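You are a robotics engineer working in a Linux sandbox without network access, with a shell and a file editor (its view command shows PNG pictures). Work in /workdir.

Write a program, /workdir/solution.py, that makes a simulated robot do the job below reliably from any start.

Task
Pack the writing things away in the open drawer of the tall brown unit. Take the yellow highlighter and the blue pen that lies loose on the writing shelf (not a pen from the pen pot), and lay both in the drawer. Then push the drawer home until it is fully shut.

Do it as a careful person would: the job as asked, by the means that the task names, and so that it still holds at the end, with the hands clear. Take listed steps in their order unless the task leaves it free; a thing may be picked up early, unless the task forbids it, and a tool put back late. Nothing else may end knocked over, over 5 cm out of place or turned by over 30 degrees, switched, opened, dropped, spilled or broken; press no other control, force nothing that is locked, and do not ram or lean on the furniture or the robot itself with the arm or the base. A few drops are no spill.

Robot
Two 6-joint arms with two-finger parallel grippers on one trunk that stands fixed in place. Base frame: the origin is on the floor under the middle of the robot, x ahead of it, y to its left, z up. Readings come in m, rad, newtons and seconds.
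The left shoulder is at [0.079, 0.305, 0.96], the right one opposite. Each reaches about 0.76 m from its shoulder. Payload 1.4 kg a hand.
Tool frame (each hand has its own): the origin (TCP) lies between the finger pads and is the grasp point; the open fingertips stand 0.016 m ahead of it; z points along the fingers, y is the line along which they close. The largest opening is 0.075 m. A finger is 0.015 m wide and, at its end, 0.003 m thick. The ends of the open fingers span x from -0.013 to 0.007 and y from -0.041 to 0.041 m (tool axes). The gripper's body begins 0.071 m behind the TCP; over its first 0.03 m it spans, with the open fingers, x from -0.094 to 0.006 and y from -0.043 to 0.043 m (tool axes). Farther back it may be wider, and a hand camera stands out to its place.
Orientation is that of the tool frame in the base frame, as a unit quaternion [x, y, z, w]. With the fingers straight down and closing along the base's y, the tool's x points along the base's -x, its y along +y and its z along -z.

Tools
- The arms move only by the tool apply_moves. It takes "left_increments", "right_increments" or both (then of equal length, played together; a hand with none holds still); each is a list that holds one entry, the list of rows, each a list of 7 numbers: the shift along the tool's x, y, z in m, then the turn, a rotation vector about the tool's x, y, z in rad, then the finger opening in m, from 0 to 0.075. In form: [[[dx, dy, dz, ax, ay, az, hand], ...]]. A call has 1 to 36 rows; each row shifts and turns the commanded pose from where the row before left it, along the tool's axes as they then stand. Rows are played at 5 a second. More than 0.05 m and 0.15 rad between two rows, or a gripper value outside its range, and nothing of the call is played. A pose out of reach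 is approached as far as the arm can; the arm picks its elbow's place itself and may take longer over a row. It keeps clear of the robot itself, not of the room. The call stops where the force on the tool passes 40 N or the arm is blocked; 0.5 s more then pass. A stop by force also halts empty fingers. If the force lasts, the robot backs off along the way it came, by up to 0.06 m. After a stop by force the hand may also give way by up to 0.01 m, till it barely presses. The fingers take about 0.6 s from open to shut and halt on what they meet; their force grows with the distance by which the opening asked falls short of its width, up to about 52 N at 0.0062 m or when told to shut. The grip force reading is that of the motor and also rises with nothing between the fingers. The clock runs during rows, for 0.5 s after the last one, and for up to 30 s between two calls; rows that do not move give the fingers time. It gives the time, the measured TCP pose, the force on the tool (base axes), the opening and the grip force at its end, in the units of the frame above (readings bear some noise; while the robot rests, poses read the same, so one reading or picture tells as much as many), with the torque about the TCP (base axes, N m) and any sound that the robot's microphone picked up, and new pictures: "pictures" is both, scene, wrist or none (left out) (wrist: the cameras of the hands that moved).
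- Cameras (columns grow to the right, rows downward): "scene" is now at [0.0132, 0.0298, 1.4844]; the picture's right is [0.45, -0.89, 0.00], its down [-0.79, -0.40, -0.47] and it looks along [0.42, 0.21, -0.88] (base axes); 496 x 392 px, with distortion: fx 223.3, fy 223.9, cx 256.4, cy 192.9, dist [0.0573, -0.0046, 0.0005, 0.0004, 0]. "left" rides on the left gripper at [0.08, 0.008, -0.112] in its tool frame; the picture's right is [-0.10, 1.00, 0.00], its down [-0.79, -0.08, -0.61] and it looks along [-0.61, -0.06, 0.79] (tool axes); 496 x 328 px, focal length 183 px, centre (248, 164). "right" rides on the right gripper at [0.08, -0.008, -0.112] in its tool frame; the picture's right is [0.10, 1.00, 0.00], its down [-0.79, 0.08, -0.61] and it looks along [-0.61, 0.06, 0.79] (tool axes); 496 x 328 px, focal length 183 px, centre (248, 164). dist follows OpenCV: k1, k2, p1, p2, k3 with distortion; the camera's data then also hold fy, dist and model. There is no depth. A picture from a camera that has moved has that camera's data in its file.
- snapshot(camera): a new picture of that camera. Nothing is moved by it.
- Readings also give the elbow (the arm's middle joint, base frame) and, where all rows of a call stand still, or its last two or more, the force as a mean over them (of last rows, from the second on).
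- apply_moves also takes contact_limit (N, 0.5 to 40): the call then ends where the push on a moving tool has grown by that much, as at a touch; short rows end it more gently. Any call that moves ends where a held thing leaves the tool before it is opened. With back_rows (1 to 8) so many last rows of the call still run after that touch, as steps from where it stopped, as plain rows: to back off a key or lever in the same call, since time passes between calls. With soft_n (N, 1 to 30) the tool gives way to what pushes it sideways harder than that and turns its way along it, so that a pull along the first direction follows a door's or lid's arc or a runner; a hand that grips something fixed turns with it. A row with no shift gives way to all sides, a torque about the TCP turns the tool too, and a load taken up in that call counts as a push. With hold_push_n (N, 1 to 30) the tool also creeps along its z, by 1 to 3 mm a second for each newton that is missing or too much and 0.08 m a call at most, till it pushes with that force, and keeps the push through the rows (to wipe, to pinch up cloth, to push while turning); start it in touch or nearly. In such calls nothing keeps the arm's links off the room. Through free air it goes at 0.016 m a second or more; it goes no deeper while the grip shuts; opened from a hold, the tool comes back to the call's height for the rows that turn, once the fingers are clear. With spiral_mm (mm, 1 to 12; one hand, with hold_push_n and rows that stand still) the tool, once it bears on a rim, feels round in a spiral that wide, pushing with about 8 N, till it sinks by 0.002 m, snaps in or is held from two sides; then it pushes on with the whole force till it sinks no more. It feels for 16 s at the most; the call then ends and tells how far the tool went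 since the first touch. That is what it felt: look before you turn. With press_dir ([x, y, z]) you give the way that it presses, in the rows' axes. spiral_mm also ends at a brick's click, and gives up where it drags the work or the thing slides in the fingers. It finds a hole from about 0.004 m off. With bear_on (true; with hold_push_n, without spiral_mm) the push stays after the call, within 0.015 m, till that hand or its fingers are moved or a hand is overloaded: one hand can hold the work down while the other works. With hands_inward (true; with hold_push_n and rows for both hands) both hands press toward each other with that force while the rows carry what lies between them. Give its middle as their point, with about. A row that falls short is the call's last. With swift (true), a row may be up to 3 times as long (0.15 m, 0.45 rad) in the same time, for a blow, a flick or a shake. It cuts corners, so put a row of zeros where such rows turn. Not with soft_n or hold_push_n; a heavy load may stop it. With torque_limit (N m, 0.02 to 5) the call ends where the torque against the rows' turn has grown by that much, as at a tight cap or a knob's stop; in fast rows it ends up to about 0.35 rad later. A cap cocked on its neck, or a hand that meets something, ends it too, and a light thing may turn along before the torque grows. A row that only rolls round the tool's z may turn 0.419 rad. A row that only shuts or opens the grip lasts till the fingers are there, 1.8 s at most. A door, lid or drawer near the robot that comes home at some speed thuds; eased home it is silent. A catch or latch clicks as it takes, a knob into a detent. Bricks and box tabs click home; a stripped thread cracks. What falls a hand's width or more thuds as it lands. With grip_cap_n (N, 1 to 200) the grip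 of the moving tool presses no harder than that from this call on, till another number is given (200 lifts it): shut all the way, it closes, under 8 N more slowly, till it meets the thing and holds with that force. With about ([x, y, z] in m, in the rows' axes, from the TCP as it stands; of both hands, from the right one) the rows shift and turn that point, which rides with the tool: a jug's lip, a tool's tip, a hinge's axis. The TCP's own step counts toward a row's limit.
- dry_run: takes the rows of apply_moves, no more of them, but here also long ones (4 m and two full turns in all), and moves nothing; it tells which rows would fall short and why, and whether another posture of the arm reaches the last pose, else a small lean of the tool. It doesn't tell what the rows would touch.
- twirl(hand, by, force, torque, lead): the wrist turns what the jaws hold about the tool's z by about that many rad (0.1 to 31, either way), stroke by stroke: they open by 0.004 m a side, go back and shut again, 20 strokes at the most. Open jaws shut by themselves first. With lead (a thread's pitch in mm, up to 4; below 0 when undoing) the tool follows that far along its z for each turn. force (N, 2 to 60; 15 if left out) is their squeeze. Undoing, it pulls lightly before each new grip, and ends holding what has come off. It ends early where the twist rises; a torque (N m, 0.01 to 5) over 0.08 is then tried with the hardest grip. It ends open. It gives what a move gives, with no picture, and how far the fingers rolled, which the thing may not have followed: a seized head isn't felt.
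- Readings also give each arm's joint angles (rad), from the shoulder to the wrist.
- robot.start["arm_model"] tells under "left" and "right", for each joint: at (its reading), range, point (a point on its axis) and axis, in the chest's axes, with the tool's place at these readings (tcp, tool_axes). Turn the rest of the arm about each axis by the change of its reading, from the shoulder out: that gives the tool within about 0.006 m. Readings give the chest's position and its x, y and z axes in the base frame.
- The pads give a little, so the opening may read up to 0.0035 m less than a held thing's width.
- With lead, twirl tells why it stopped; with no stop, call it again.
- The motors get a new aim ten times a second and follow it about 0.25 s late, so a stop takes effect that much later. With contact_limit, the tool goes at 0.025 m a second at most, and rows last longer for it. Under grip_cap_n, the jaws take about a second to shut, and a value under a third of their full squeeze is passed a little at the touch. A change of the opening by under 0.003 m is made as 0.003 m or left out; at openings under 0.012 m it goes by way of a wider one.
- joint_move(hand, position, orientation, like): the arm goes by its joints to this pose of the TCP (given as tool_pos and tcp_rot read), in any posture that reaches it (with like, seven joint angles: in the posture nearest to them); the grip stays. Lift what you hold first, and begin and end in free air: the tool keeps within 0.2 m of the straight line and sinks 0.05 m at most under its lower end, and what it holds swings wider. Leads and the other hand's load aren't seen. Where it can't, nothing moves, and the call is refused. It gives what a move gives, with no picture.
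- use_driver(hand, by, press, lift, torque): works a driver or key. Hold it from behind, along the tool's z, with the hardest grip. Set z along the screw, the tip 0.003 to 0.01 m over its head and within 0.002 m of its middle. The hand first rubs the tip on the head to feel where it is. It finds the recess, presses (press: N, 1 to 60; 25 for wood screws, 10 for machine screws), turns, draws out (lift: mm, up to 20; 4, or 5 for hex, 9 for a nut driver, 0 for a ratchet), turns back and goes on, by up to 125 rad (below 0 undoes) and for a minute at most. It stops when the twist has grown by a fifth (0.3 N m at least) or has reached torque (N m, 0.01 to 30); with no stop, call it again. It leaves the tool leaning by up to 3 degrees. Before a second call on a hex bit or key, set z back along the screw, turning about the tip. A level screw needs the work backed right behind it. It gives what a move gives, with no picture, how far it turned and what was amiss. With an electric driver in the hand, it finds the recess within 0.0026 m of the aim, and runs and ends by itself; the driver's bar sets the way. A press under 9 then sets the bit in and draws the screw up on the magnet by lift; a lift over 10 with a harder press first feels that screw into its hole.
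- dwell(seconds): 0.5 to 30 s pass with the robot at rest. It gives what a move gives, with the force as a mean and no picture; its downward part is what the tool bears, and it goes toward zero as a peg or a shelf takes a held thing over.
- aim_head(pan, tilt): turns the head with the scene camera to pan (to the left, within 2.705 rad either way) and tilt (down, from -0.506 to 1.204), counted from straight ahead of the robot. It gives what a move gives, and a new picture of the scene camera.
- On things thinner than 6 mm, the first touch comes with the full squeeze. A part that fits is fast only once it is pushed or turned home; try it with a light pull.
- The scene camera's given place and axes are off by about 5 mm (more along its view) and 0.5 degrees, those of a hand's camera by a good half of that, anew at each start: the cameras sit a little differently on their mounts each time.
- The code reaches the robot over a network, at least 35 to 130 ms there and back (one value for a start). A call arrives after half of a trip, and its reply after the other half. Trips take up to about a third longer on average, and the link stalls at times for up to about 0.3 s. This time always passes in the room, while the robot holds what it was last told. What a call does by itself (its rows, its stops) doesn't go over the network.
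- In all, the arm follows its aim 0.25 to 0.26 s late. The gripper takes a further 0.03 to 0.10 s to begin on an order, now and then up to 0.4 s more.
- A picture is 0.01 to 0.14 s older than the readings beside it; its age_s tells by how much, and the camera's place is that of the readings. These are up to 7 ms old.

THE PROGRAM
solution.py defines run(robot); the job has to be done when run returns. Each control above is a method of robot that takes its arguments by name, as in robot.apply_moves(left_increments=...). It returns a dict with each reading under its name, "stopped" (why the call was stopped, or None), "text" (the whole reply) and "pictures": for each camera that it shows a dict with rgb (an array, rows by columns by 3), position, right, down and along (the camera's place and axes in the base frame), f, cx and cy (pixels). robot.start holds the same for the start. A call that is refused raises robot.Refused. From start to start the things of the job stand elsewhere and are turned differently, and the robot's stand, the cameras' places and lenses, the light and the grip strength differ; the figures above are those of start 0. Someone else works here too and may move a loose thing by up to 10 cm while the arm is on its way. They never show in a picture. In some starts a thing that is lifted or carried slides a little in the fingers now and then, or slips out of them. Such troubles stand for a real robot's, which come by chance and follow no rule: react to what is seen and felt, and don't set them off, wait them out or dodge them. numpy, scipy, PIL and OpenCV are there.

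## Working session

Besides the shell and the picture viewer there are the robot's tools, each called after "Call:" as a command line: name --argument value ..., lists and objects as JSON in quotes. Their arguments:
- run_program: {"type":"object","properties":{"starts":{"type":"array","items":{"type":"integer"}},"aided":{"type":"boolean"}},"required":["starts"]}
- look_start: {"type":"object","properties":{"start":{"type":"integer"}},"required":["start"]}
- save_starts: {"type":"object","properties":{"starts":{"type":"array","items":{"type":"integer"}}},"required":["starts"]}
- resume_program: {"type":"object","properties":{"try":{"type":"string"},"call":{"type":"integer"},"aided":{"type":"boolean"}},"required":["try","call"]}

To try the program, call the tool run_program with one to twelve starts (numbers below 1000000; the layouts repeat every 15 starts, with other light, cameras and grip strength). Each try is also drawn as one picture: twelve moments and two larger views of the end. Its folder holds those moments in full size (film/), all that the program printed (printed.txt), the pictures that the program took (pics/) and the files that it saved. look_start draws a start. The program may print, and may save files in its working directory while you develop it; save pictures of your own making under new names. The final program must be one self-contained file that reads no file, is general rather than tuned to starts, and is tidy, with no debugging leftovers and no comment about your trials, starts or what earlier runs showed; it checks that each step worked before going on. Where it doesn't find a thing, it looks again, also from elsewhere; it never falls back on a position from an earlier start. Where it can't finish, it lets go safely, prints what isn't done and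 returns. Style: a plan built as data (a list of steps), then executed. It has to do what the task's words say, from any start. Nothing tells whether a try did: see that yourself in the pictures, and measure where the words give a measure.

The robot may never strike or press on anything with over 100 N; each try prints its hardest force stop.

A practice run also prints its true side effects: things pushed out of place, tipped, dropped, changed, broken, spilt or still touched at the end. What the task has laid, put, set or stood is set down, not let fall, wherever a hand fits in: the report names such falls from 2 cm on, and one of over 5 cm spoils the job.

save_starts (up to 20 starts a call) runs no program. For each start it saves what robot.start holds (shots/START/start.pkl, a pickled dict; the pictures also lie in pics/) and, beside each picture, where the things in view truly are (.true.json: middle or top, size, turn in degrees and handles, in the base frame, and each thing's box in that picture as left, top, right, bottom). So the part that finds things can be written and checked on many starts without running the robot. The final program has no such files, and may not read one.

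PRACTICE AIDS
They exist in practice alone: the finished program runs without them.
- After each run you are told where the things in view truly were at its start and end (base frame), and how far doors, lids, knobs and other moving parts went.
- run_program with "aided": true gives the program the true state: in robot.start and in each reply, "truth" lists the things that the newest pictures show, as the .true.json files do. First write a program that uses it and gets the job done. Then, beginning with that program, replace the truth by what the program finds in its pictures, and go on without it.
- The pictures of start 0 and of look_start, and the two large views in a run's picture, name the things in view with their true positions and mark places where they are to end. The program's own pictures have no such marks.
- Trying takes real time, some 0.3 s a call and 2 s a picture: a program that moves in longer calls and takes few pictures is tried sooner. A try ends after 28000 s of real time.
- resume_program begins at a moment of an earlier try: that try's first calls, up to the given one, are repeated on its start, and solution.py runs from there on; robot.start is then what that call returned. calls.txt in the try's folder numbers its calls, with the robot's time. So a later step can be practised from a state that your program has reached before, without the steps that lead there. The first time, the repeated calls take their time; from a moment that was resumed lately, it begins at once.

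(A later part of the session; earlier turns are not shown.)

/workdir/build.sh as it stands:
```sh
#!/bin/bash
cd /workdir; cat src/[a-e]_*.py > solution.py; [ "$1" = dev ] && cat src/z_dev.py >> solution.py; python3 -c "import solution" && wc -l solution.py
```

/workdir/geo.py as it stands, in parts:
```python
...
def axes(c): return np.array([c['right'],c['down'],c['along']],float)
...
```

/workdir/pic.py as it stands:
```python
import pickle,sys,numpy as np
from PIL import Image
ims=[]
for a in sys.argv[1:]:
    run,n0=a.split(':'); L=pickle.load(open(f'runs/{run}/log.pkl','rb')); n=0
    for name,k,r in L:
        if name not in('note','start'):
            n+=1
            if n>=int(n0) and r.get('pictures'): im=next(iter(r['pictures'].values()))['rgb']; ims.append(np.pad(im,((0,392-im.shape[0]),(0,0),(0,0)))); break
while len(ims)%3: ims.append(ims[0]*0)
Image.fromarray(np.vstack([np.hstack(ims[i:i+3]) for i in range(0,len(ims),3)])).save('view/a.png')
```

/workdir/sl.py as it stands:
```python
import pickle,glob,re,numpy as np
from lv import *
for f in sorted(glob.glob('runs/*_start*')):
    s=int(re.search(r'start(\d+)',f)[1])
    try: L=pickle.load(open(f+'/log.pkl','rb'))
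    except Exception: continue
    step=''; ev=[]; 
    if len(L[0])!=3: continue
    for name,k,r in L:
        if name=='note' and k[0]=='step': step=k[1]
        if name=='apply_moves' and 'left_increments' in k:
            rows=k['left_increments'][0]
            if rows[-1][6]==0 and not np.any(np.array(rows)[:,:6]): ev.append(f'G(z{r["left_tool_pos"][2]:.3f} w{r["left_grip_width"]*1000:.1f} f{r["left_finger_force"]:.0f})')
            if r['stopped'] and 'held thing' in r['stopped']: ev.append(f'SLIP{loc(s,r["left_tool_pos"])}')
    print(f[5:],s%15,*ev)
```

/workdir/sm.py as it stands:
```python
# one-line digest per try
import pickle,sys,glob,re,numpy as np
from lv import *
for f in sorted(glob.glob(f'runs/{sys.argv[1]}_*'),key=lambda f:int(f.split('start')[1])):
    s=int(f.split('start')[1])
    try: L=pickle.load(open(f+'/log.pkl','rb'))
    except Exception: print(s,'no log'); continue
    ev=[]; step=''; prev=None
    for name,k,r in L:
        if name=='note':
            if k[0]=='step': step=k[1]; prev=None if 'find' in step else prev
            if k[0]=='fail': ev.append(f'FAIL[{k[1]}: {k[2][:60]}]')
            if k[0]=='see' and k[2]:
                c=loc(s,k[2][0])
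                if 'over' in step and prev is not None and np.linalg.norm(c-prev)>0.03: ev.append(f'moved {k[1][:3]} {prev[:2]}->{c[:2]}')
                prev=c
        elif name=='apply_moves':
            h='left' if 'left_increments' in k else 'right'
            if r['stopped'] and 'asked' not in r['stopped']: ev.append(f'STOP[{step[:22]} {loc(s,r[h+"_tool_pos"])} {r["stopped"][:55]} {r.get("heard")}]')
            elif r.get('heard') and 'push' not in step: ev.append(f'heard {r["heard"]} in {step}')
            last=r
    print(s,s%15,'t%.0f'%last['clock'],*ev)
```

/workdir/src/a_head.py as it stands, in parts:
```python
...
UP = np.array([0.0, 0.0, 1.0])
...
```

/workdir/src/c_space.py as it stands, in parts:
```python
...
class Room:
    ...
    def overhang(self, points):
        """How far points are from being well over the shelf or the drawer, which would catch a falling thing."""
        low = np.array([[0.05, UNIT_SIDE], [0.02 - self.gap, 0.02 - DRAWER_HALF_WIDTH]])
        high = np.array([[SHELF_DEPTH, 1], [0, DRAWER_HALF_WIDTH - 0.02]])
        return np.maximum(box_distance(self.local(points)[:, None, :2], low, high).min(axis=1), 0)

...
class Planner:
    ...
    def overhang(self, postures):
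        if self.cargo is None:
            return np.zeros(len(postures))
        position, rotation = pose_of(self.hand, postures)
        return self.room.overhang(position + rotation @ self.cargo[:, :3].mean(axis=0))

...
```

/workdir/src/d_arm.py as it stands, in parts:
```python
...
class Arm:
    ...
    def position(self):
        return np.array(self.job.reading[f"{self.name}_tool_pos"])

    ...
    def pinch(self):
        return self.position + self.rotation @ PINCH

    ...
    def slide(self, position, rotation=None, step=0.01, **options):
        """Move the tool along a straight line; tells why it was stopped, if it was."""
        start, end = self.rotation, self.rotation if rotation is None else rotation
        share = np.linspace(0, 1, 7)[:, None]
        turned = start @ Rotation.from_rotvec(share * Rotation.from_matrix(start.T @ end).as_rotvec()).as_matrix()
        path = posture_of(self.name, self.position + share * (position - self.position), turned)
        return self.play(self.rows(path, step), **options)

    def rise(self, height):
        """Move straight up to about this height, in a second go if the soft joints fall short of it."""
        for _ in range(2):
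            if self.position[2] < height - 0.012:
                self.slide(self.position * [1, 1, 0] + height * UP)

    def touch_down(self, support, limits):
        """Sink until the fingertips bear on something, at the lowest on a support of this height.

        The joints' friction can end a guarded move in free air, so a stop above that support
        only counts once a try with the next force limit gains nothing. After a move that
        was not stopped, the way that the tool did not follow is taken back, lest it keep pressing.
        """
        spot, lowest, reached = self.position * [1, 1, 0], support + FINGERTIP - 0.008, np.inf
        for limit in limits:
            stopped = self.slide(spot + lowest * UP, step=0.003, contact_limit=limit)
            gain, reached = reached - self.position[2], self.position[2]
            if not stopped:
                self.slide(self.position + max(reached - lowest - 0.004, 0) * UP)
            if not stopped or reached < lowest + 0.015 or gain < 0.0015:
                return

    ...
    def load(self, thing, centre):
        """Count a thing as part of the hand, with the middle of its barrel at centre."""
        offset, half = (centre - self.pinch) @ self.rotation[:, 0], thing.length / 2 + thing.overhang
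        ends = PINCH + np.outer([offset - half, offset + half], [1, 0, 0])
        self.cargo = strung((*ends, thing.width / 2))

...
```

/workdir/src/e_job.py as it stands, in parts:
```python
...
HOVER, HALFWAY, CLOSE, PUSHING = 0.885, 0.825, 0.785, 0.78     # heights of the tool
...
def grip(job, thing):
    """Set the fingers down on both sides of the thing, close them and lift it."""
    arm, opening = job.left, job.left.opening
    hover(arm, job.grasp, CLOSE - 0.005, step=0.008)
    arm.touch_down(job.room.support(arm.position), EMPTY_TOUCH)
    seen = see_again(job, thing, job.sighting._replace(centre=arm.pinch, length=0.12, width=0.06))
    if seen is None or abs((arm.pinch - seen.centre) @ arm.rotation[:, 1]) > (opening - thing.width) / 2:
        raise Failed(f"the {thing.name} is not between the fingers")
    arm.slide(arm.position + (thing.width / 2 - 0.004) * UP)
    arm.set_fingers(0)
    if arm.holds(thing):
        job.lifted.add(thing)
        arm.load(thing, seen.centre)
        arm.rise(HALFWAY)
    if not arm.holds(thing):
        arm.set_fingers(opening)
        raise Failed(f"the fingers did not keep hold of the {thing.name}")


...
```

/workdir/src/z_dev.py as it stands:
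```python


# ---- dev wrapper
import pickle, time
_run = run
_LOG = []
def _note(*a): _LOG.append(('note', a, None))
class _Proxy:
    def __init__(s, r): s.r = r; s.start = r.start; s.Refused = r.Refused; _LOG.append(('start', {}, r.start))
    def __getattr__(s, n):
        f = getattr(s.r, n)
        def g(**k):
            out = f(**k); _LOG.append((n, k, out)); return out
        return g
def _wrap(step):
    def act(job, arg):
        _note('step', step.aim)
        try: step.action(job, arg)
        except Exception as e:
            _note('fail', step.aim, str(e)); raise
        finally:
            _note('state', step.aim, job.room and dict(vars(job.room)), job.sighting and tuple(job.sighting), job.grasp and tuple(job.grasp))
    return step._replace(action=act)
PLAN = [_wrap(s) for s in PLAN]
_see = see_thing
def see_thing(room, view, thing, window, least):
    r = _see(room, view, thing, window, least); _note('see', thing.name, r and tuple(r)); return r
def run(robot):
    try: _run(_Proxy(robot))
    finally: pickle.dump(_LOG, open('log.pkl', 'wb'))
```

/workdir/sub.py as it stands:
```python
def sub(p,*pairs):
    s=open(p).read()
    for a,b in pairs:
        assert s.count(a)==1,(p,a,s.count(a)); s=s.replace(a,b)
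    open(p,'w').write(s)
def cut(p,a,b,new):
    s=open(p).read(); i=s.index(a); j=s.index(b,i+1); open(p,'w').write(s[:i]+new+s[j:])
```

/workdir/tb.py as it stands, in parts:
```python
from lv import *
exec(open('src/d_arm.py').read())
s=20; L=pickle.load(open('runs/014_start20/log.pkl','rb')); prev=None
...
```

```bash
cd /workdir && python3 sl.py | grep -E '^0(16|19|2[0-3])' | sed 's/ f[0-9]*//g'; python3 pic.py 024_start105:57 024_start108:57 024_start106:55 024_start105:87 024_start108:76 024_start105:63
```

```text
016_start20 5 G(z0.764 w15.8) SLIP[0.154 0.374 0.815] G(z0.763 w15.8) G(z0.741 w10.9)
016_start31 1 G(z0.763 w16.0) G(z0.742 w10.8)
016_start32 2 G(z0.761 w15.8) G(z0.739 w9.0)
016_start34 4 G(z0.760 w15.8) G(z0.740 w8.4)
016_start35 5 G(z0.762 w15.9) SLIP[0.155 0.367 0.818] G(z0.763 w15.9) G(z0.746 w8.6)
016_start37 7 G(z0.758 w15.6) SLIP[-0.056  0.374  0.854]
016_start38 8 G(z0.762 w15.7) G(z0.741 w8.7)
016_start42 12 G(z0.763 w16.0) G(z0.745 w8.7) G(z0.749 w8.7)
016_start43 13 G(z0.764 w15.3) G(z0.742 w8.6)
016_start49 4 G(z0.760 w15.7) SLIP[0.15  0.373 0.821] G(z0.761 w15.7) G(z0.737 w8.8)
019_start33 3 G(z0.759 w15.9) G(z0.736 w11.5)
019_start36 6 G(z0.758 w14.7) G(z0.734 w10.7)
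019_start37 7 G(z0.758 w15.6) SLIP[0.141 0.367 0.797] G(z0.759 w15.6) G(z0.738 w8.6)
019_start39 9 G(z0.758 w14.7) G(z0.736 w10.5)
019_start40 10 G(z0.762 w15.8) G(z0.743 w10.3)
019_start41 11 G(z0.760 w15.9) G(z0.737 w8.6)
019_start42 12 G(z0.763 w14.8) G(z0.745 w8.7) G(z0.879 w8.7)
019_start44 14 G(z0.759 w15.0) G(z0.739 w11.2)
019_start53 8 G(z0.762 w15.7) G(z0.741 w8.6)
019_start64 4 G(z0.760 w15.8) G(z0.737 w8.8)
020_start15 0 G(z0.761 w14.8) G(z0.887 w0.0) G(z0.757 w14.8) G(z0.741 w8.5) G(z0.885 w0.0)
020_start16 1 G(z0.763 w15.8) G(z0.889 w0.0) G(z0.744 w10.9) G(z0.882 w0.0)
020_start19 4 G(z0.760 w15.5) G(z0.887 w0.0) G(z0.752 w14.8) G(z0.737 w10.7) G(z0.894 w0.0)
020_start23 8 G(z0.762 w15.4) G(z0.888 w0.0) G(z0.758 w14.7) G(z0.741 w8.7) G(z0.894 w0.0)
020_start27 12 G(z0.763 w15.6) SLIP[0.149 0.369 0.797] G(z0.764 w15.6) G(z0.890 w0.0) G(z0.754 w14.6) G(z0.745 w8.6) G(z0.882 w0.0) G(z0.751 w10.6)
020_start28 13 G(z0.758 w15.6) SLIP[0.073 0.388 0.791] G(z0.791 w0.0) G(z0.760 w15.6) G(z0.741 w8.7) G(z0.891 w0.0) G(z0.751 w11.4)
021_start15 0 G(z0.761 w14.8) G(z0.884 w0.0)
021_start16 1 G(z0.763 w15.9) G(z0.884 w0.0)
021_start19 4 G(z0.761 w15.9) G(z0.879 w0.0)
021_start23 8 G(z0.762 w15.6) G(z0.881 w0.0)
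021_start27 12 G(z0.764 w15.8) G(z0.892 w0.0)
021_start28 13 G(z0.762 w15.9) G(z0.900 w0.0) G(z0.754 w15.9) SLIP[-0.122  0.103  0.783] G(z0.754 w15.6) G(z0.741 w9.9) G(z0.891 w0.0) G(z0.758 w8.4)
022_start15 0 G(z0.761 w14.8) G(z0.891 w0.0)
022_start16 1 G(z0.762 w15.6) G(z0.891 w0.0) G(z0.756 w15.8) G(z0.744 w11.2) G(z0.881 w0.0) G(z0.756 w8.9)
022_start19 4 G(z0.761 w15.9) G(z0.892 w0.0) G(z0.758 w15.5) G(z0.737 w8.5) G(z0.885 w0.0)
022_start23 8 G(z0.762 w15.4) G(z0.890 w0.0) G(z0.755 w14.7) G(z0.740 w8.7) G(z0.888 w0.0)
023_start15 0 G(z0.761 w14.8) G(z0.890 w0.0) G(z0.758 w14.4) G(z0.741 w8.1) SLIP[0.031 0.559 0.824] G(z0.824 w0.0) G(z0.738 w8.5)
023_start19 4 G(z0.761 w15.5) G(z0.893 w0.0) G(z0.759 w15.5) G(z0.737 w8.5) G(z0.885 w0.0) G(z0.759 w8.5)
023_start23 8 G(z0.762 w15.2) G(z0.890 w0.0) G(z0.755 w15.4) G(z0.741 w8.7) G(z0.891 w0.0) G(z0.755 w8.5)
```

View /workdir/view/a.png

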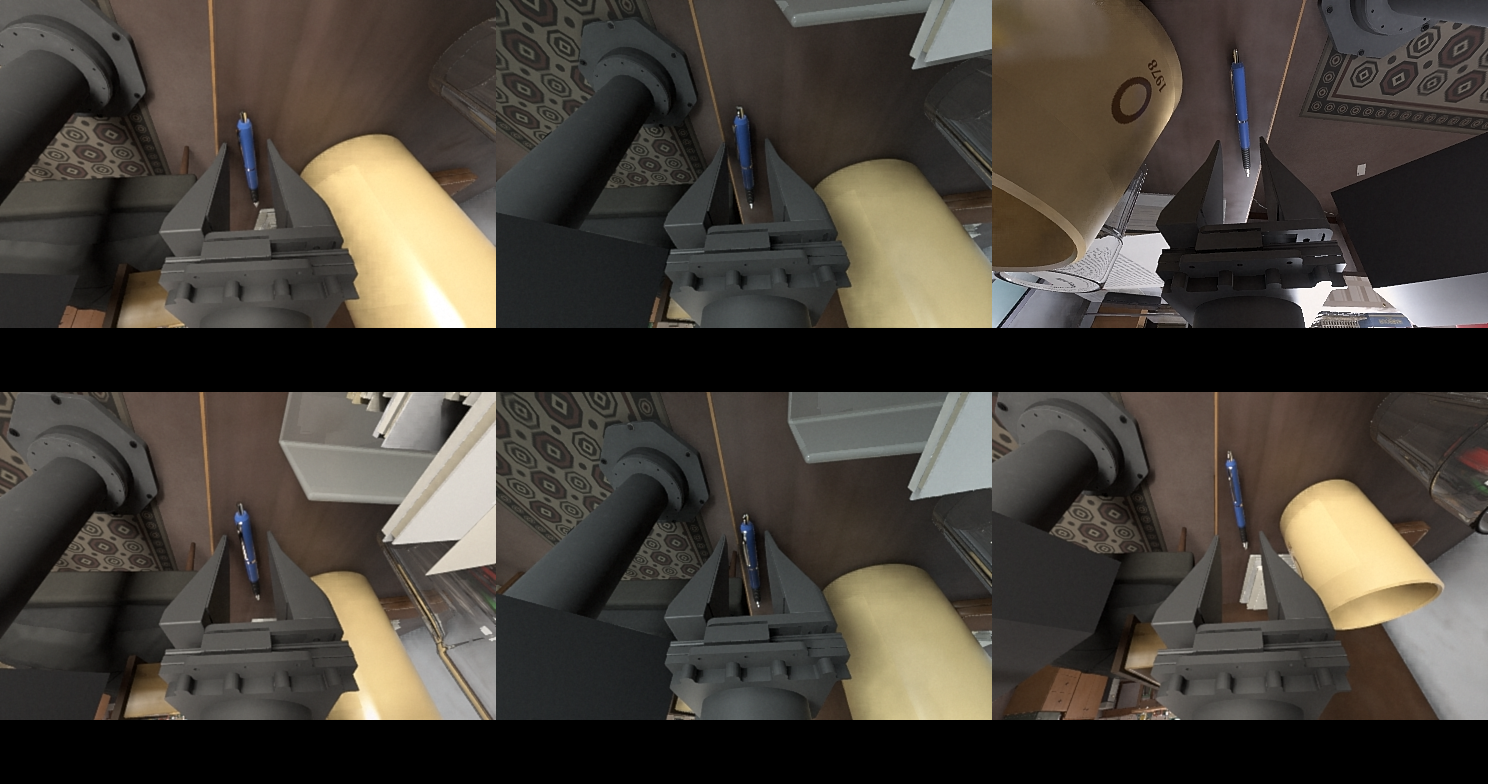

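```bash
cd /workdir && python3 - <<'E'
from sub import *
cut('src/d_arm.py','    def rise(self, height):','    def touch_down','''    def rise(self, height, shift=0):
        """Move up to about this height, in a second go if the soft joints fall short of it."""
        goal = self.position * [1, 1, 0] + shift + height * UP
        for _ in range(2):
            if self.position[2] < height - 0.012:
                self.slide(goal)

''')
sub('src/e_job.py',
('"""Set the fingers down on both sides of the thing, close them and lift it."""','"""Set the fingers down on both sides of the thing, close them and lift it, inward if it lay near the edge."""'),
("        arm.load(thing, seen.centre)\n        arm.rise(HALFWAY)\n","        arm.load(thing, seen.centre)\n        arm.rise(HALFWAY, min(job.room.overhang(arm.pinch[None])[0], 0.012) * job.room.axes[0])\n"))
E
./build.sh dev
```

```text
923 solution.py
```

Call:
run_program --starts '[113,114,115,116,117,118,119,123]'

```text
start 113: the program ran to its end; ended at 181 s after 94 calls; force stops 0; side effects: none; picture: runs/025_start113/film.png
truly, at the start (base frame, m): pen middle [0.13, 0.487, 0.725], turned 141.0 degrees; desk unit drawer1 top [0.532, 0.068, 0.733], turned -45.0 degrees; highlighter middle [0.354, 0.41, 0.751], turned 45.0 degrees; desk unit bottom drawer middle [0.492, 0.028, 0.756], slid to 0.2 (shut 0.0, open 0.3); faceted glass middle [0.191, 0.622, 0.782], turned 45.0 degrees; booklet middle [0.097, 0.761, 0.786], turned -38.0 degrees; booklet middle [0.098, 0.763, 0.782], turned -38.0 degrees; letter middle [0.099, 0.778, 0.789], its own corners [[-0.062, 0.693, 0.789], [0.125, 0.598, 0.789], [0.26, 0.862, 0.786], [0.073, 0.958, 0.785]], 100% lying open; envelope middle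 [0.369, 0.045, 0.735], turned -47.0 degrees; booklet middle [0.089, 0.78, 0.774], turned -45.0 degrees; pen middle [0.273, 0.697, 0.795], turned -17.0 degrees; booklet middle [0.089, 0.773, 0.763], turned -44.0 degrees; pencil middle [0.308, 0.659, 0.809], turned 106.0 degrees; marker pen middle [0.287, 0.679, 0.791], turned 152.0 degrees; pencil middle [0.292, 0.72, 0.809], turned -75.0 degrees; magazine middle [0.089, 0.775, 0.754], turned -47.0 degrees
truly, at the end (base frame, m): pen middle [0.572, 0.173, 0.741], turned -48.0 degrees; highlighter middle [0.573, 0.222, 0.742], turned -48.0 degrees; desk unit bottom drawer middle [0.633, 0.169, 0.756], slid to -0.0 (shut 0.0, open 0.3); faceted glass middle [0.191, 0.622, 0.782], turned 45.0 degrees; stoneware mug middle [0.269, 0.515, 0.787], turned -30.0 degrees; pencil middle [0.308, 0.659, 0.809], turned 106.0 degrees; pen middle [0.273, 0.697, 0.795], turned -17.0 degrees; booklet middle [0.097, 0.761, 0.786], turned -38.0 degrees; marker pen middle [0.287, 0.679, 0.791], turned 152.0 degrees; booklet middle [0.098, 0.763, 0.782], turned -38.0 degrees; letter middle [0.099, 0.778, 0.789], its own corners [[-0.062, 0.693, 0.789], [0.125, 0.598, 0.789], [0.26, 0.862, 0.786], [0.073, 0.958, 0.785]], 100% lying open; pencil middle [0.292, 0.72, 0.809], turned -75.0 degrees; booklet middle [0.089, 0.78, 0.774], turned -45.0 degrees; booklet middle [0.089, 0.773, 0.763], turned -44.0 degrees; pen middle [0.328, 0.683, 0.795], turned 164.0 degrees; magazine middle [0.089, 0.775, 0.754], turned -47.0 degrees
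truly, parts that move: desk unit bottom drawer slides from 0 (shut) to 300 (open) mm: 200 at the start, 0 to 200.2 on the way, -0 at the end; desk unit second drawer slides from 0 (shut) to 300 (open) mm: 0 at the start, 0 to 0 on the way, 0 at the end; desk unit top drawer slides from 0 (shut) to 300 (open) mm: 0 at the start, 0 to 0 on the way, 0 at the end
Done: the highlighter and the pen lie in the drawer, and it is shut.

start 114: the program ran to its end; ended at 166 s after 89 calls; force stops 0; side effects: none; picture: runs/025_start114/film.png
truly, at the start (base frame, m): pen middle [0.268, 0.489, 0.725], turned -45.0 degrees; desk unit drawer1 top [0.638, 0.103, 0.733], turned -45.0 degrees; highlighter middle [0.46, 0.445, 0.751], turned 45.0 degrees; desk unit bottom drawer middle [0.598, 0.063, 0.756], slid to 0.2 (shut 0.0, open 0.3); envelope middle [0.475, 0.08, 0.735], turned -47.0 degrees; stoneware mug middle [0.375, 0.55, 0.787], turned -30.0 degrees; envelope middle [0.518, 0.476, 0.741], turned 136.0 degrees; envelope middle [0.519, 0.478, 0.742], turned 142.0 degrees; booklet middle [0.516, 0.479, 0.737], turned 136.0 degrees; booklet middle [0.509, 0.48, 0.729], turned 132.0 degrees; envelope middle [0.518, 0.478, 0.732], turned 142.0 degrees; envelope middle [0.516, 0.469, 0.725], turned 139.0 degrees; booklet middle [0.512, 0.484, 0.722], turned 135.0 degrees; faceted glass middle [0.297, 0.658, 0.782], turned 45.0 degrees; envelope middle [0.574, 0.177, 0.733], turned -44.0 degrees; pencil middle [0.414, 0.694, 0.809], turned 106.0 degrees
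truly, at the end (base frame, m): pen middle [0.705, 0.192, 0.741], turned -43.0 degrees; highlighter middle [0.675, 0.263, 0.741], turned -48.0 degrees; desk unit bottom drawer middle [0.739, 0.205, 0.756], slid to 0.0 (shut 0.0, open 0.3); faceted glass middle [0.297, 0.658, 0.782], turned 45.0 degrees; booklet middle [0.203, 0.796, 0.786], turned -38.0 degrees; stoneware mug middle [0.375, 0.55, 0.787], turned -30.0 degrees; booklet middle [0.204, 0.798, 0.782], turned -38.0 degrees; letter middle [0.205, 0.813, 0.789], its own corners [[0.044, 0.729, 0.789], [0.231, 0.633, 0.789], [0.366, 0.898, 0.786], [0.179, 0.993, 0.785]], 100% lying open; booklet middle [0.195, 0.815, 0.727], turned -47.0 degrees; letter tray middle [0.198, 0.813, 0.747], turned -45.0 degrees; pen middle [0.379, 0.733, 0.795], turned -17.0 degrees; pencil middle [0.414, 0.694, 0.809], turned 106.0 degrees; marker pen middle [0.393, 0.714, 0.791], turned 152.0 degrees; pencil middle [0.398, 0.756, 0.809], turned -75.0 degrees; pen pot middle [0.406, 0.725, 0.769], turned 45.0 degrees; pen middle [0.434, 0.718, 0.795], turned 164.0 degrees
truly, parts that move: desk unit bottom drawer slides from 0 (shut) to 300 (open) mm: 200 at the start, 0 to 200.1 on the way, 0 at the end; desk unit second drawer slides from 0 (shut) to 300 (open) mm: 0 at the start, 0 to 0 on the way, 0 at the end; desk unit top drawer slides from 0 (shut) to 300 (open) mm: 0 at the start, 0 to 0 on the way, 0 at the end
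Done: the highlighter and the pen lie in the drawer, and it is shut.

start 115: the program ran to its end; ended at 165 s after 85 calls; force stops 0; side effects: none; picture: runs/025_start115/film.png
truly, at the start (base frame, m): pen middle [0.211, 0.482, 0.725], turned 135.0 degrees; desk unit drawer1 top [0.602, 0.068, 0.733], turned -45.0 degrees; highlighter middle [0.424, 0.41, 0.751], turned 45.0 degrees; desk unit bottom drawer middle [0.563, 0.028, 0.756], slid to 0.2 (shut 0.0, open 0.3); envelope middle [0.439, 0.045, 0.735], turned -47.0 degrees; envelope middle [0.538, 0.142, 0.733], turned -44.0 degrees; envelope middle [0.573, -0.092, 0.734], turned -44.0 degrees; stoneware mug middle [0.34, 0.515, 0.787], turned -30.0 degrees; envelope middle [0.575, -0.089, 0.733], turned -47.0 degrees; crumpled wrapper middle [0.607, 0.087, 1.151], turned -45.0 degrees; envelope middle [0.483, 0.44, 0.741], turned 136.0 degrees; envelope middle [0.483, 0.443, 0.742], turned 142.0 degrees; booklet middle [0.481, 0.443, 0.737], turned 136.0 degrees; booklet middle [0.474, 0.444, 0.729], turned 132.0 degrees; envelope middle [0.48, 0.433, 0.725], turned 139.0 degrees; envelope middle [0.483, 0.442, 0.732], turned 142.0 degrees
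truly, at the end (base frame, m): pen middle [0.633, 0.18, 0.74], turned 138.0 degrees; highlighter middle [0.639, 0.226, 0.741], turned -47.0 degrees; desk unit bottom drawer middle [0.704, 0.169, 0.756], slid to 0.0 (shut 0.0, open 0.3); faceted glass middle [0.262, 0.622, 0.782], turned 45.0 degrees; stoneware mug middle [0.34, 0.515, 0.787], turned -30.0 degrees; booklet middle [0.168, 0.761, 0.786], turned -38.0 degrees; booklet middle [0.169, 0.763, 0.782], turned -38.0 degrees; letter middle [0.17, 0.778, 0.789], its own corners [[0.009, 0.693, 0.789], [0.196, 0.598, 0.789], [0.331, 0.862, 0.786], [0.144, 0.958, 0.785]], 100% lying open; pen middle [0.344, 0.697, 0.795], turned -17.0 degrees; pencil middle [0.379, 0.659, 0.809], turned 106.0 degrees; marker pen middle [0.357, 0.679, 0.791], turned 152.0 degrees; magazine middle [0.155, 0.774, 0.736], turned -44.0 degrees; booklet middle [0.159, 0.779, 0.727], turned -47.0 degrees; pencil middle [0.362, 0.72, 0.809], turned -75.0 degrees; letter tray middle [0.163, 0.778, 0.747], turned -45.0 degrees; pen middle [0.399, 0.683, 0.795], turned 164.0 degrees
truly, parts that move: desk unit bottom drawer slides from 0 (shut) to 300 (open) mm: 200 at the start, -0 to 200.2 on the way, 0 at the end; desk unit top drawer slides from 0 (shut) to 300 (open) mm: 0 at the start, 0 to 0 on the way, 0 at the end; desk unit second drawer slides from 0 (shut) to 300 (open) mm: 0 at the start, 0 to 0 on the way, 0 at the end
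Done: the highlighter and the pen lie in the drawer, and it is shut.

start 116: the program ran to its end; ended at 167 s after 86 calls; force stops 0; side effects: none; picture: runs/025_start116/film.png
truly, at the start (base frame, m): pen middle [0.319, 0.374, 0.725], turned 138.0 degrees; desk unit drawer1 top [0.602, 0.068, 0.733], turned -45.0 degrees; highlighter middle [0.424, 0.41, 0.751], turned 45.0 degrees; desk unit bottom drawer middle [0.563, 0.028, 0.756], slid to 0.2 (shut 0.0, open 0.3); stoneware mug middle [0.34, 0.515, 0.787], turned -30.0 degrees; envelope middle [0.439, 0.045, 0.735], turned -47.0 degrees; envelope middle [0.483, 0.44, 0.741], turned 136.0 degrees; envelope middle [0.483, 0.443, 0.742], turned 142.0 degrees; booklet middle [0.481, 0.443, 0.737], turned 136.0 degrees; booklet middle [0.474, 0.444, 0.729], turned 132.0 degrees; envelope middle [0.48, 0.433, 0.725], turned 139.0 degrees; envelope middle [0.483, 0.442, 0.732], turned 142.0 degrees; booklet middle [0.477, 0.449, 0.722], turned 135.0 degrees; envelope middle [0.538, 0.142, 0.733], turned -44.0 degrees; faceted glass middle [0.262, 0.622, 0.782], turned 45.0 degrees; crumpled wrapper middle [0.607, 0.087, 1.151], turned -45.0 degrees
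truly, at the end (base frame, m): pen middle [0.63, 0.168, 0.74], turned 135.0 degrees; highlighter middle [0.649, 0.217, 0.741], turned -47.0 degrees; desk unit bottom drawer middle [0.704, 0.169, 0.756], slid to 0.0 (shut 0.0, open 0.3); faceted glass middle [0.262, 0.622, 0.782], turned 45.0 degrees; stoneware mug middle [0.34, 0.515, 0.787], turned -30.0 degrees; booklet middle [0.168, 0.761, 0.786], turned -38.0 degrees; booklet middle [0.169, 0.763, 0.782], turned -38.0 degrees; letter middle [0.17, 0.778, 0.789], its own corners [[0.009, 0.693, 0.789], [0.196, 0.598, 0.789], [0.331, 0.862, 0.786], [0.144, 0.958, 0.785]], 100% lying open; pen middle [0.344, 0.697, 0.795], turned -17.0 degrees; pencil middle [0.379, 0.659, 0.809], turned 106.0 degrees; marker pen middle [0.357, 0.679, 0.791], turned 152.0 degrees; booklet middle [0.159, 0.779, 0.727], turned -47.0 degrees; letter tray middle [0.163, 0.778, 0.747], turned -45.0 degrees; pencil middle [0.362, 0.72, 0.809], turned -75.0 degrees; pen middle [0.399, 0.683, 0.795], turned 164.0 degrees; pen pot middle [0.371, 0.689, 0.769], turned 45.0 degrees
truly, parts that move: desk unit bottom drawer slides from 0 (shut) to 300 (open) mm: 200 at the start, 0 to 200.2 on the way, 0 at the end; desk unit second drawer slides from 0 (shut) to 300 (open) mm: 0 at the start, 0 to 0 on the way, 0 at the end; desk unit top drawer slides from 0 (shut) to 300 (open) mm: 0 at the start, 0 to 0 on the way, 0 at the end
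Done: the highlighter and the pen lie in the drawer, and it is shut.

start 117: the program ran to its end; ended at 187 s after 99 calls; force stops 0; side effects: none; picture: runs/025_start117/film.png
truly, at the start (base frame, m): pen middle [0.32, 0.526, 0.725], turned -37.0 degrees; desk unit drawer1 top [0.673, 0.138, 0.733], turned -45.0 degrees; highlighter middle [0.495, 0.481, 0.751], turned 45.0 degrees; desk unit bottom drawer middle [0.633, 0.099, 0.756], slid to 0.2 (shut 0.0, open 0.3); envelope middle [0.51, 0.116, 0.735], turned -47.0 degrees; stoneware mug middle [0.411, 0.586, 0.787], turned -30.0 degrees; envelope middle [0.644, -0.021, 0.734], turned -44.0 degrees; envelope middle [0.609, 0.213, 0.733], turned -44.0 degrees; envelope middle [0.554, 0.511, 0.741], turned 136.0 degrees; envelope middle [0.554, 0.513, 0.742], turned 142.0 degrees; booklet middle [0.552, 0.514, 0.737], turned 136.0 degrees; booklet middle [0.545, 0.515, 0.729], turned 132.0 degrees; envelope middle [0.551, 0.504, 0.725], turned 139.0 degrees; envelope middle [0.554, 0.513, 0.732], turned 142.0 degrees; booklet middle [0.548, 0.519, 0.722], turned 135.0 degrees
truly, at the end (base frame, m): pen middle [0.732, 0.243, 0.741], turned -52.0 degrees; highlighter middle [0.716, 0.291, 0.741], turned -49.0 degrees; desk unit bottom drawer middle [0.775, 0.24, 0.756], slid to 0.0 (shut 0.0, open 0.3); faceted glass middle [0.332, 0.693, 0.782], turned 45.0 degrees; stoneware mug middle [0.411, 0.586, 0.787], turned -30.0 degrees; booklet middle [0.239, 0.832, 0.786], turned -38.0 degrees; booklet middle [0.239, 0.834, 0.782], turned -38.0 degrees; letter middle [0.241, 0.848, 0.789], its own corners [[0.08, 0.764, 0.789], [0.267, 0.669, 0.789], [0.401, 0.933, 0.786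], [0.215, 1.028, 0.785]], 100% lying open; pen middle [0.414, 0.768, 0.795], turned -17.0 degrees; pencil middle [0.45, 0.729, 0.809], turned 106.0 degrees; letter tray middle [0.234, 0.848, 0.747], turned -45.0 degrees; marker pen middle [0.428, 0.75, 0.791], turned 152.0 degrees
truly, parts that move: desk unit bottom drawer slides from 0 (shut) to 300 (open) mm: 200 at the start, 0 to 200.2 on the way, 0 at the end; desk unit second drawer slides from 0 (shut) to 300 (open) mm: 0 at the start, 0 to 0 on the way, 0 at the end; desk unit top drawer slides from 0 (shut) to 300 (open) mm: 0 at the start, 0 to 0 on the way, 0 at the end
Done: the highlighter and the pen lie in the drawer, and it is shut.

start 118: the program ran to its end; ended at 164 s after 87 calls; force stops 0; side effects: none; picture: runs/025_start118/film.png
truly, at the start (base frame, m): pen middle [0.238, 0.584, 0.725], turned -48.0 degrees; desk unit drawer1 top [0.602, 0.209, 0.733], turned -45.0 degrees; highlighter middle [0.424, 0.551, 0.751], turned 45.0 degrees; desk unit bottom drawer middle [0.563, 0.169, 0.756], slid to 0.2 (shut 0.0, open 0.3); envelope middle [0.439, 0.186, 0.735], turned -47.0 degrees; envelope middle [0.573, 0.05, 0.734], turned -44.0 degrees; envelope middle [0.575, 0.053, 0.733], turned -47.0 degrees; crumpled wrapper middle [0.607, 0.229, 1.151], turned -45.0 degrees; envelope middle [0.538, 0.283, 0.733], turned -44.0 degrees; stoneware mug middle [0.34, 0.656, 0.787], turned -30.0 degrees; envelope middle [0.483, 0.582, 0.741], turned 136.0 degrees
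truly, at the end (base frame, m): pen middle [0.686, 0.273, 0.74], turned -47.0 degrees; highlighter middle [0.716, 0.343, 0.742], turned -42.0 degrees; desk unit bottom drawer middle [0.704, 0.311, 0.756], slid to 0.0 (shut 0.0, open 0.3); stoneware mug middle [0.34, 0.656, 0.787], turned -30.0 degrees; faceted glass middle [0.262, 0.764, 0.782], turned 45.0 degrees; pencil middle [0.379, 0.8, 0.809], turned 106.0 degrees; booklet middle [0.168, 0.902, 0.786], turned -38.0 degrees; pen middle [0.344, 0.839, 0.795], turned -17.0 degrees; marker pen middle [0.357, 0.821, 0.791], turned 152.0 degrees; letter middle [0.17, 0.919, 0.789], its own corners [[0.009, 0.835, 0.789], [0.196, 0.739, 0.789], [0.331, 1.004, 0.786], [0.144, 1.099, 0.785]], 100% lying open; grey coat middle [0.474, -0.5, 0.631], its own corners [[0.393, -1.114, 0.46], [1.039, -0.445, 0.538], [0.56, 0.054, 0.495], [-0.119, -0.595, 0.421]], 72% lying open; booklet middle [0.16, 0.915, 0.763], turned -44.0 degrees; booklet middle [0.16, 0.921, 0.774], turned -45.0 degrees; booklet middle [0.474, 0.586, 0.729], turned 132.0 degrees; booklet middle [0.481, 0.585, 0.737], turned 136.0 degrees; envelope middle [0.486, 0.581, 0.741], turned 138.0 degrees
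truly, parts that move: desk unit bottom drawer slides from 0 (shut) to 300 (open) mm: 200 at the start, 0 to 200.5 on the way, 0 at the end; desk unit second drawer slides from 0 (shut) to 300 (open) mm: 0 at the start, 0 to 0 on the way, 0 at the end; desk unit top drawer slides from 0 (shut) to 300 (open) mm: 0 at the start, 0 to 0 on the way, 0 at the end
Done: the highlighter and the pen lie in the drawer, and it is shut.

start 119: the program ran to its end; ended at 163 s after 86 calls; force stops 0; side effects: none; picture: runs/025_start119/film.png
truly, at the start (base frame, m): pen middle [0.221, 0.467, 0.725], turned 117.0 degrees; desk unit drawer1 top [0.602, 0.068, 0.733], turned -45.0 degrees; highlighter middle [0.424, 0.41, 0.751], turned 45.0 degrees; desk unit bottom drawer middle [0.563, 0.028, 0.756], slid to 0.2 (shut 0.0, open 0.3); stoneware mug middle [0.34, 0.515, 0.787], turned -30.0 degrees; envelope middle [0.483, 0.441, 0.741], turned 136.0 degrees; envelope middle [0.483, 0.443, 0.742], turned 142.0 degrees; booklet middle [0.481, 0.444, 0.737], turned 136.0 degrees; booklet middle [0.474, 0.445, 0.729], turned 132.0 degrees; envelope middle [0.483, 0.442, 0.732], turned 142.0 degrees; envelope middle [0.48, 0.434, 0.725], turned 139.0 degrees; envelope middle [0.439, 0.045, 0.735], turned -47.0 degrees; booklet middle [0.477, 0.449, 0.722], turned 135.0 degrees; faceted glass middle [0.262, 0.622, 0.782], turned 45.0 degrees; pencil middle [0.379, 0.659, 0.809], turned 106.0 degrees; wallet middle [0.453, 0.594, 0.729], turned 55.0 degrees
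truly, at the end (base frame, m): pen middle [0.612, 0.178, 0.74], turned 139.0 degrees; highlighter middle [0.664, 0.236, 0.742], turned -39.0 degrees; desk unit bottom drawer middle [0.704, 0.169, 0.756], slid to 0.0 (shut 0.0, open 0.3); faceted glass middle [0.262, 0.622, 0.782], turned 45.0 degrees; stoneware mug middle [0.34, 0.515, 0.787], turned -30.0 degrees; booklet middle [0.168, 0.761, 0.786], turned -38.0 degrees; booklet middle [0.168, 0.763, 0.782], turned -38.0 degrees; letter middle [0.17, 0.778, 0.789], its own corners [[0.009, 0.693, 0.789], [0.196, 0.598, 0.789], [0.331, 0.862, 0.786], [0.144, 0.958, 0.785]], 100% lying open; magazine middle [0.155, 0.774, 0.736], turned -44.0 degrees; pen middle [0.344, 0.697, 0.795], turned -17.0 degrees; pencil middle [0.379, 0.659, 0.809], turned 106.0 degrees; marker pen middle [0.357, 0.679, 0.791], turned 152.0 degrees; booklet middle [0.159, 0.779, 0.727], turned -47.0 degrees; letter tray middle [0.163, 0.778, 0.747], turned -45.0 degrees; pencil middle [0.362, 0.72, 0.809], turned -75.0 degrees; pen pot middle [0.371, 0.689, 0.769], turned 45.0 degrees
truly, parts that move: desk unit bottom drawer slides from 0 (shut) to 300 (open) mm: 200 at the start, 0 to 200.3 on the way, 0 at the end; desk unit second drawer slides from 0 (shut) to 300 (open) mm: 0 at the start, 0 to 0 on the way, 0 at the end; desk unit top drawer slides from 0 (shut) to 300 (open) mm: 0 at the start, 0 to 0 on the way, 0 at the end
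Done: the highlighter and the pen lie in the drawer, and it is shut.

start 123: the program ran to its end; ended at 173 s after 85 calls; force stops 0; side effects: none; picture: runs/025_start123/film.png
truly, at the start (base frame, m): pen middle [0.204, 0.47, 0.725], turned -46.0 degrees; desk unit drawer1 top [0.602, 0.068, 0.733], turned -45.0 degrees; highlighter middle [0.424, 0.41, 0.751], turned 45.0 degrees; desk unit bottom drawer middle [0.563, 0.028, 0.756], slid to 0.2 (shut 0.0, open 0.3); envelope middle [0.439, 0.045, 0.735], turned -47.0 degrees; stoneware mug middle [0.34, 0.515, 0.787], turned -30.0 degrees; envelope middle [0.483, 0.44, 0.741], turned 136.0 degrees; envelope middle [0.483, 0.443, 0.742], turned 142.0 degrees; booklet middle [0.481, 0.443, 0.737], turned 136.0 degrees; booklet middle [0.474, 0.444, 0.729], turned 132.0 degrees; envelope middle [0.483, 0.442, 0.732], turned 142.0 degrees; envelope middle [0.48, 0.433, 0.725], turned 139.0 degrees; booklet middle [0.477, 0.449, 0.722], turned 135.0 degrees; faceted glass middle [0.262, 0.622, 0.782], turned 45.0 degrees; pencil middle [0.379, 0.659, 0.809], turned 106.0 degrees; envelope middle [0.538, 0.142, 0.733], turned -44.0 degrees
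truly, at the end (base frame, m): pen middle [0.668, 0.131, 0.74], turned -46.0 degrees; highlighter middle [0.646, 0.216, 0.741], turned -47.0 degrees; desk unit bottom drawer middle [0.704, 0.169, 0.756], slid to 0.0 (shut 0.0, open 0.3); faceted glass middle [0.262, 0.622, 0.782], turned 45.0 degrees; stoneware mug middle [0.34, 0.515, 0.787], turned -30.0 degrees; booklet middle [0.168, 0.761, 0.786], turned -38.0 degrees; booklet middle [0.169, 0.763, 0.782], turned -38.0 degrees; letter middle [0.17, 0.778, 0.789], its own corners [[0.009, 0.693, 0.789], [0.196, 0.598, 0.789], [0.331, 0.862, 0.786], [0.144, 0.958, 0.785]], 100% lying open; pen middle [0.344, 0.697, 0.795], turned -17.0 degrees; pencil middle [0.379, 0.659, 0.809], turned 106.0 degrees; marker pen middle [0.357, 0.679, 0.791], turned 152.0 degrees; letter tray middle [0.163, 0.778, 0.747], turned -45.0 degrees; pencil middle [0.362, 0.72, 0.809], turned -75.0 degrees; pen middle [0.399, 0.683, 0.795], turned 164.0 degrees; pen pot middle [0.371, 0.689, 0.769], turned 45.0 degrees; pen middle [0.391, 0.708, 0.795], turned -134.0 degrees
truly, parts that move: desk unit bottom drawer slides from 0 (shut) to 300 (open) mm: 200 at the start, 0 to 200.2 on the way, 0 at the end; desk unit second drawer slides from 0 (shut) to 300 (open) mm: 0 at the start, 0 to 0 on the way, 0 at the end; desk unit top drawer slides from 0 (shut) to 300 (open) mm: 0 at the start, 0 to 0 on the way, 0 at the end
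Done: the highlighter and the pen lie in the drawer, and it is shut.
```

```bash
cd /workdir && python3 sm.py 025 | cut -c1-400; awk 'length>120{print FILENAME": "FNR}' src/[a-e]*.py
```

```text
113 8 t179
114 9 t165 moved hig [0.177 0.376]->[0.146 0.362]
115 10 t164
116 11 t166
117 12 t186 moved pen [0.049 0.55 ]->[0.045 0.609]
118 13 t163
119 14 t162
123 3 t171
```

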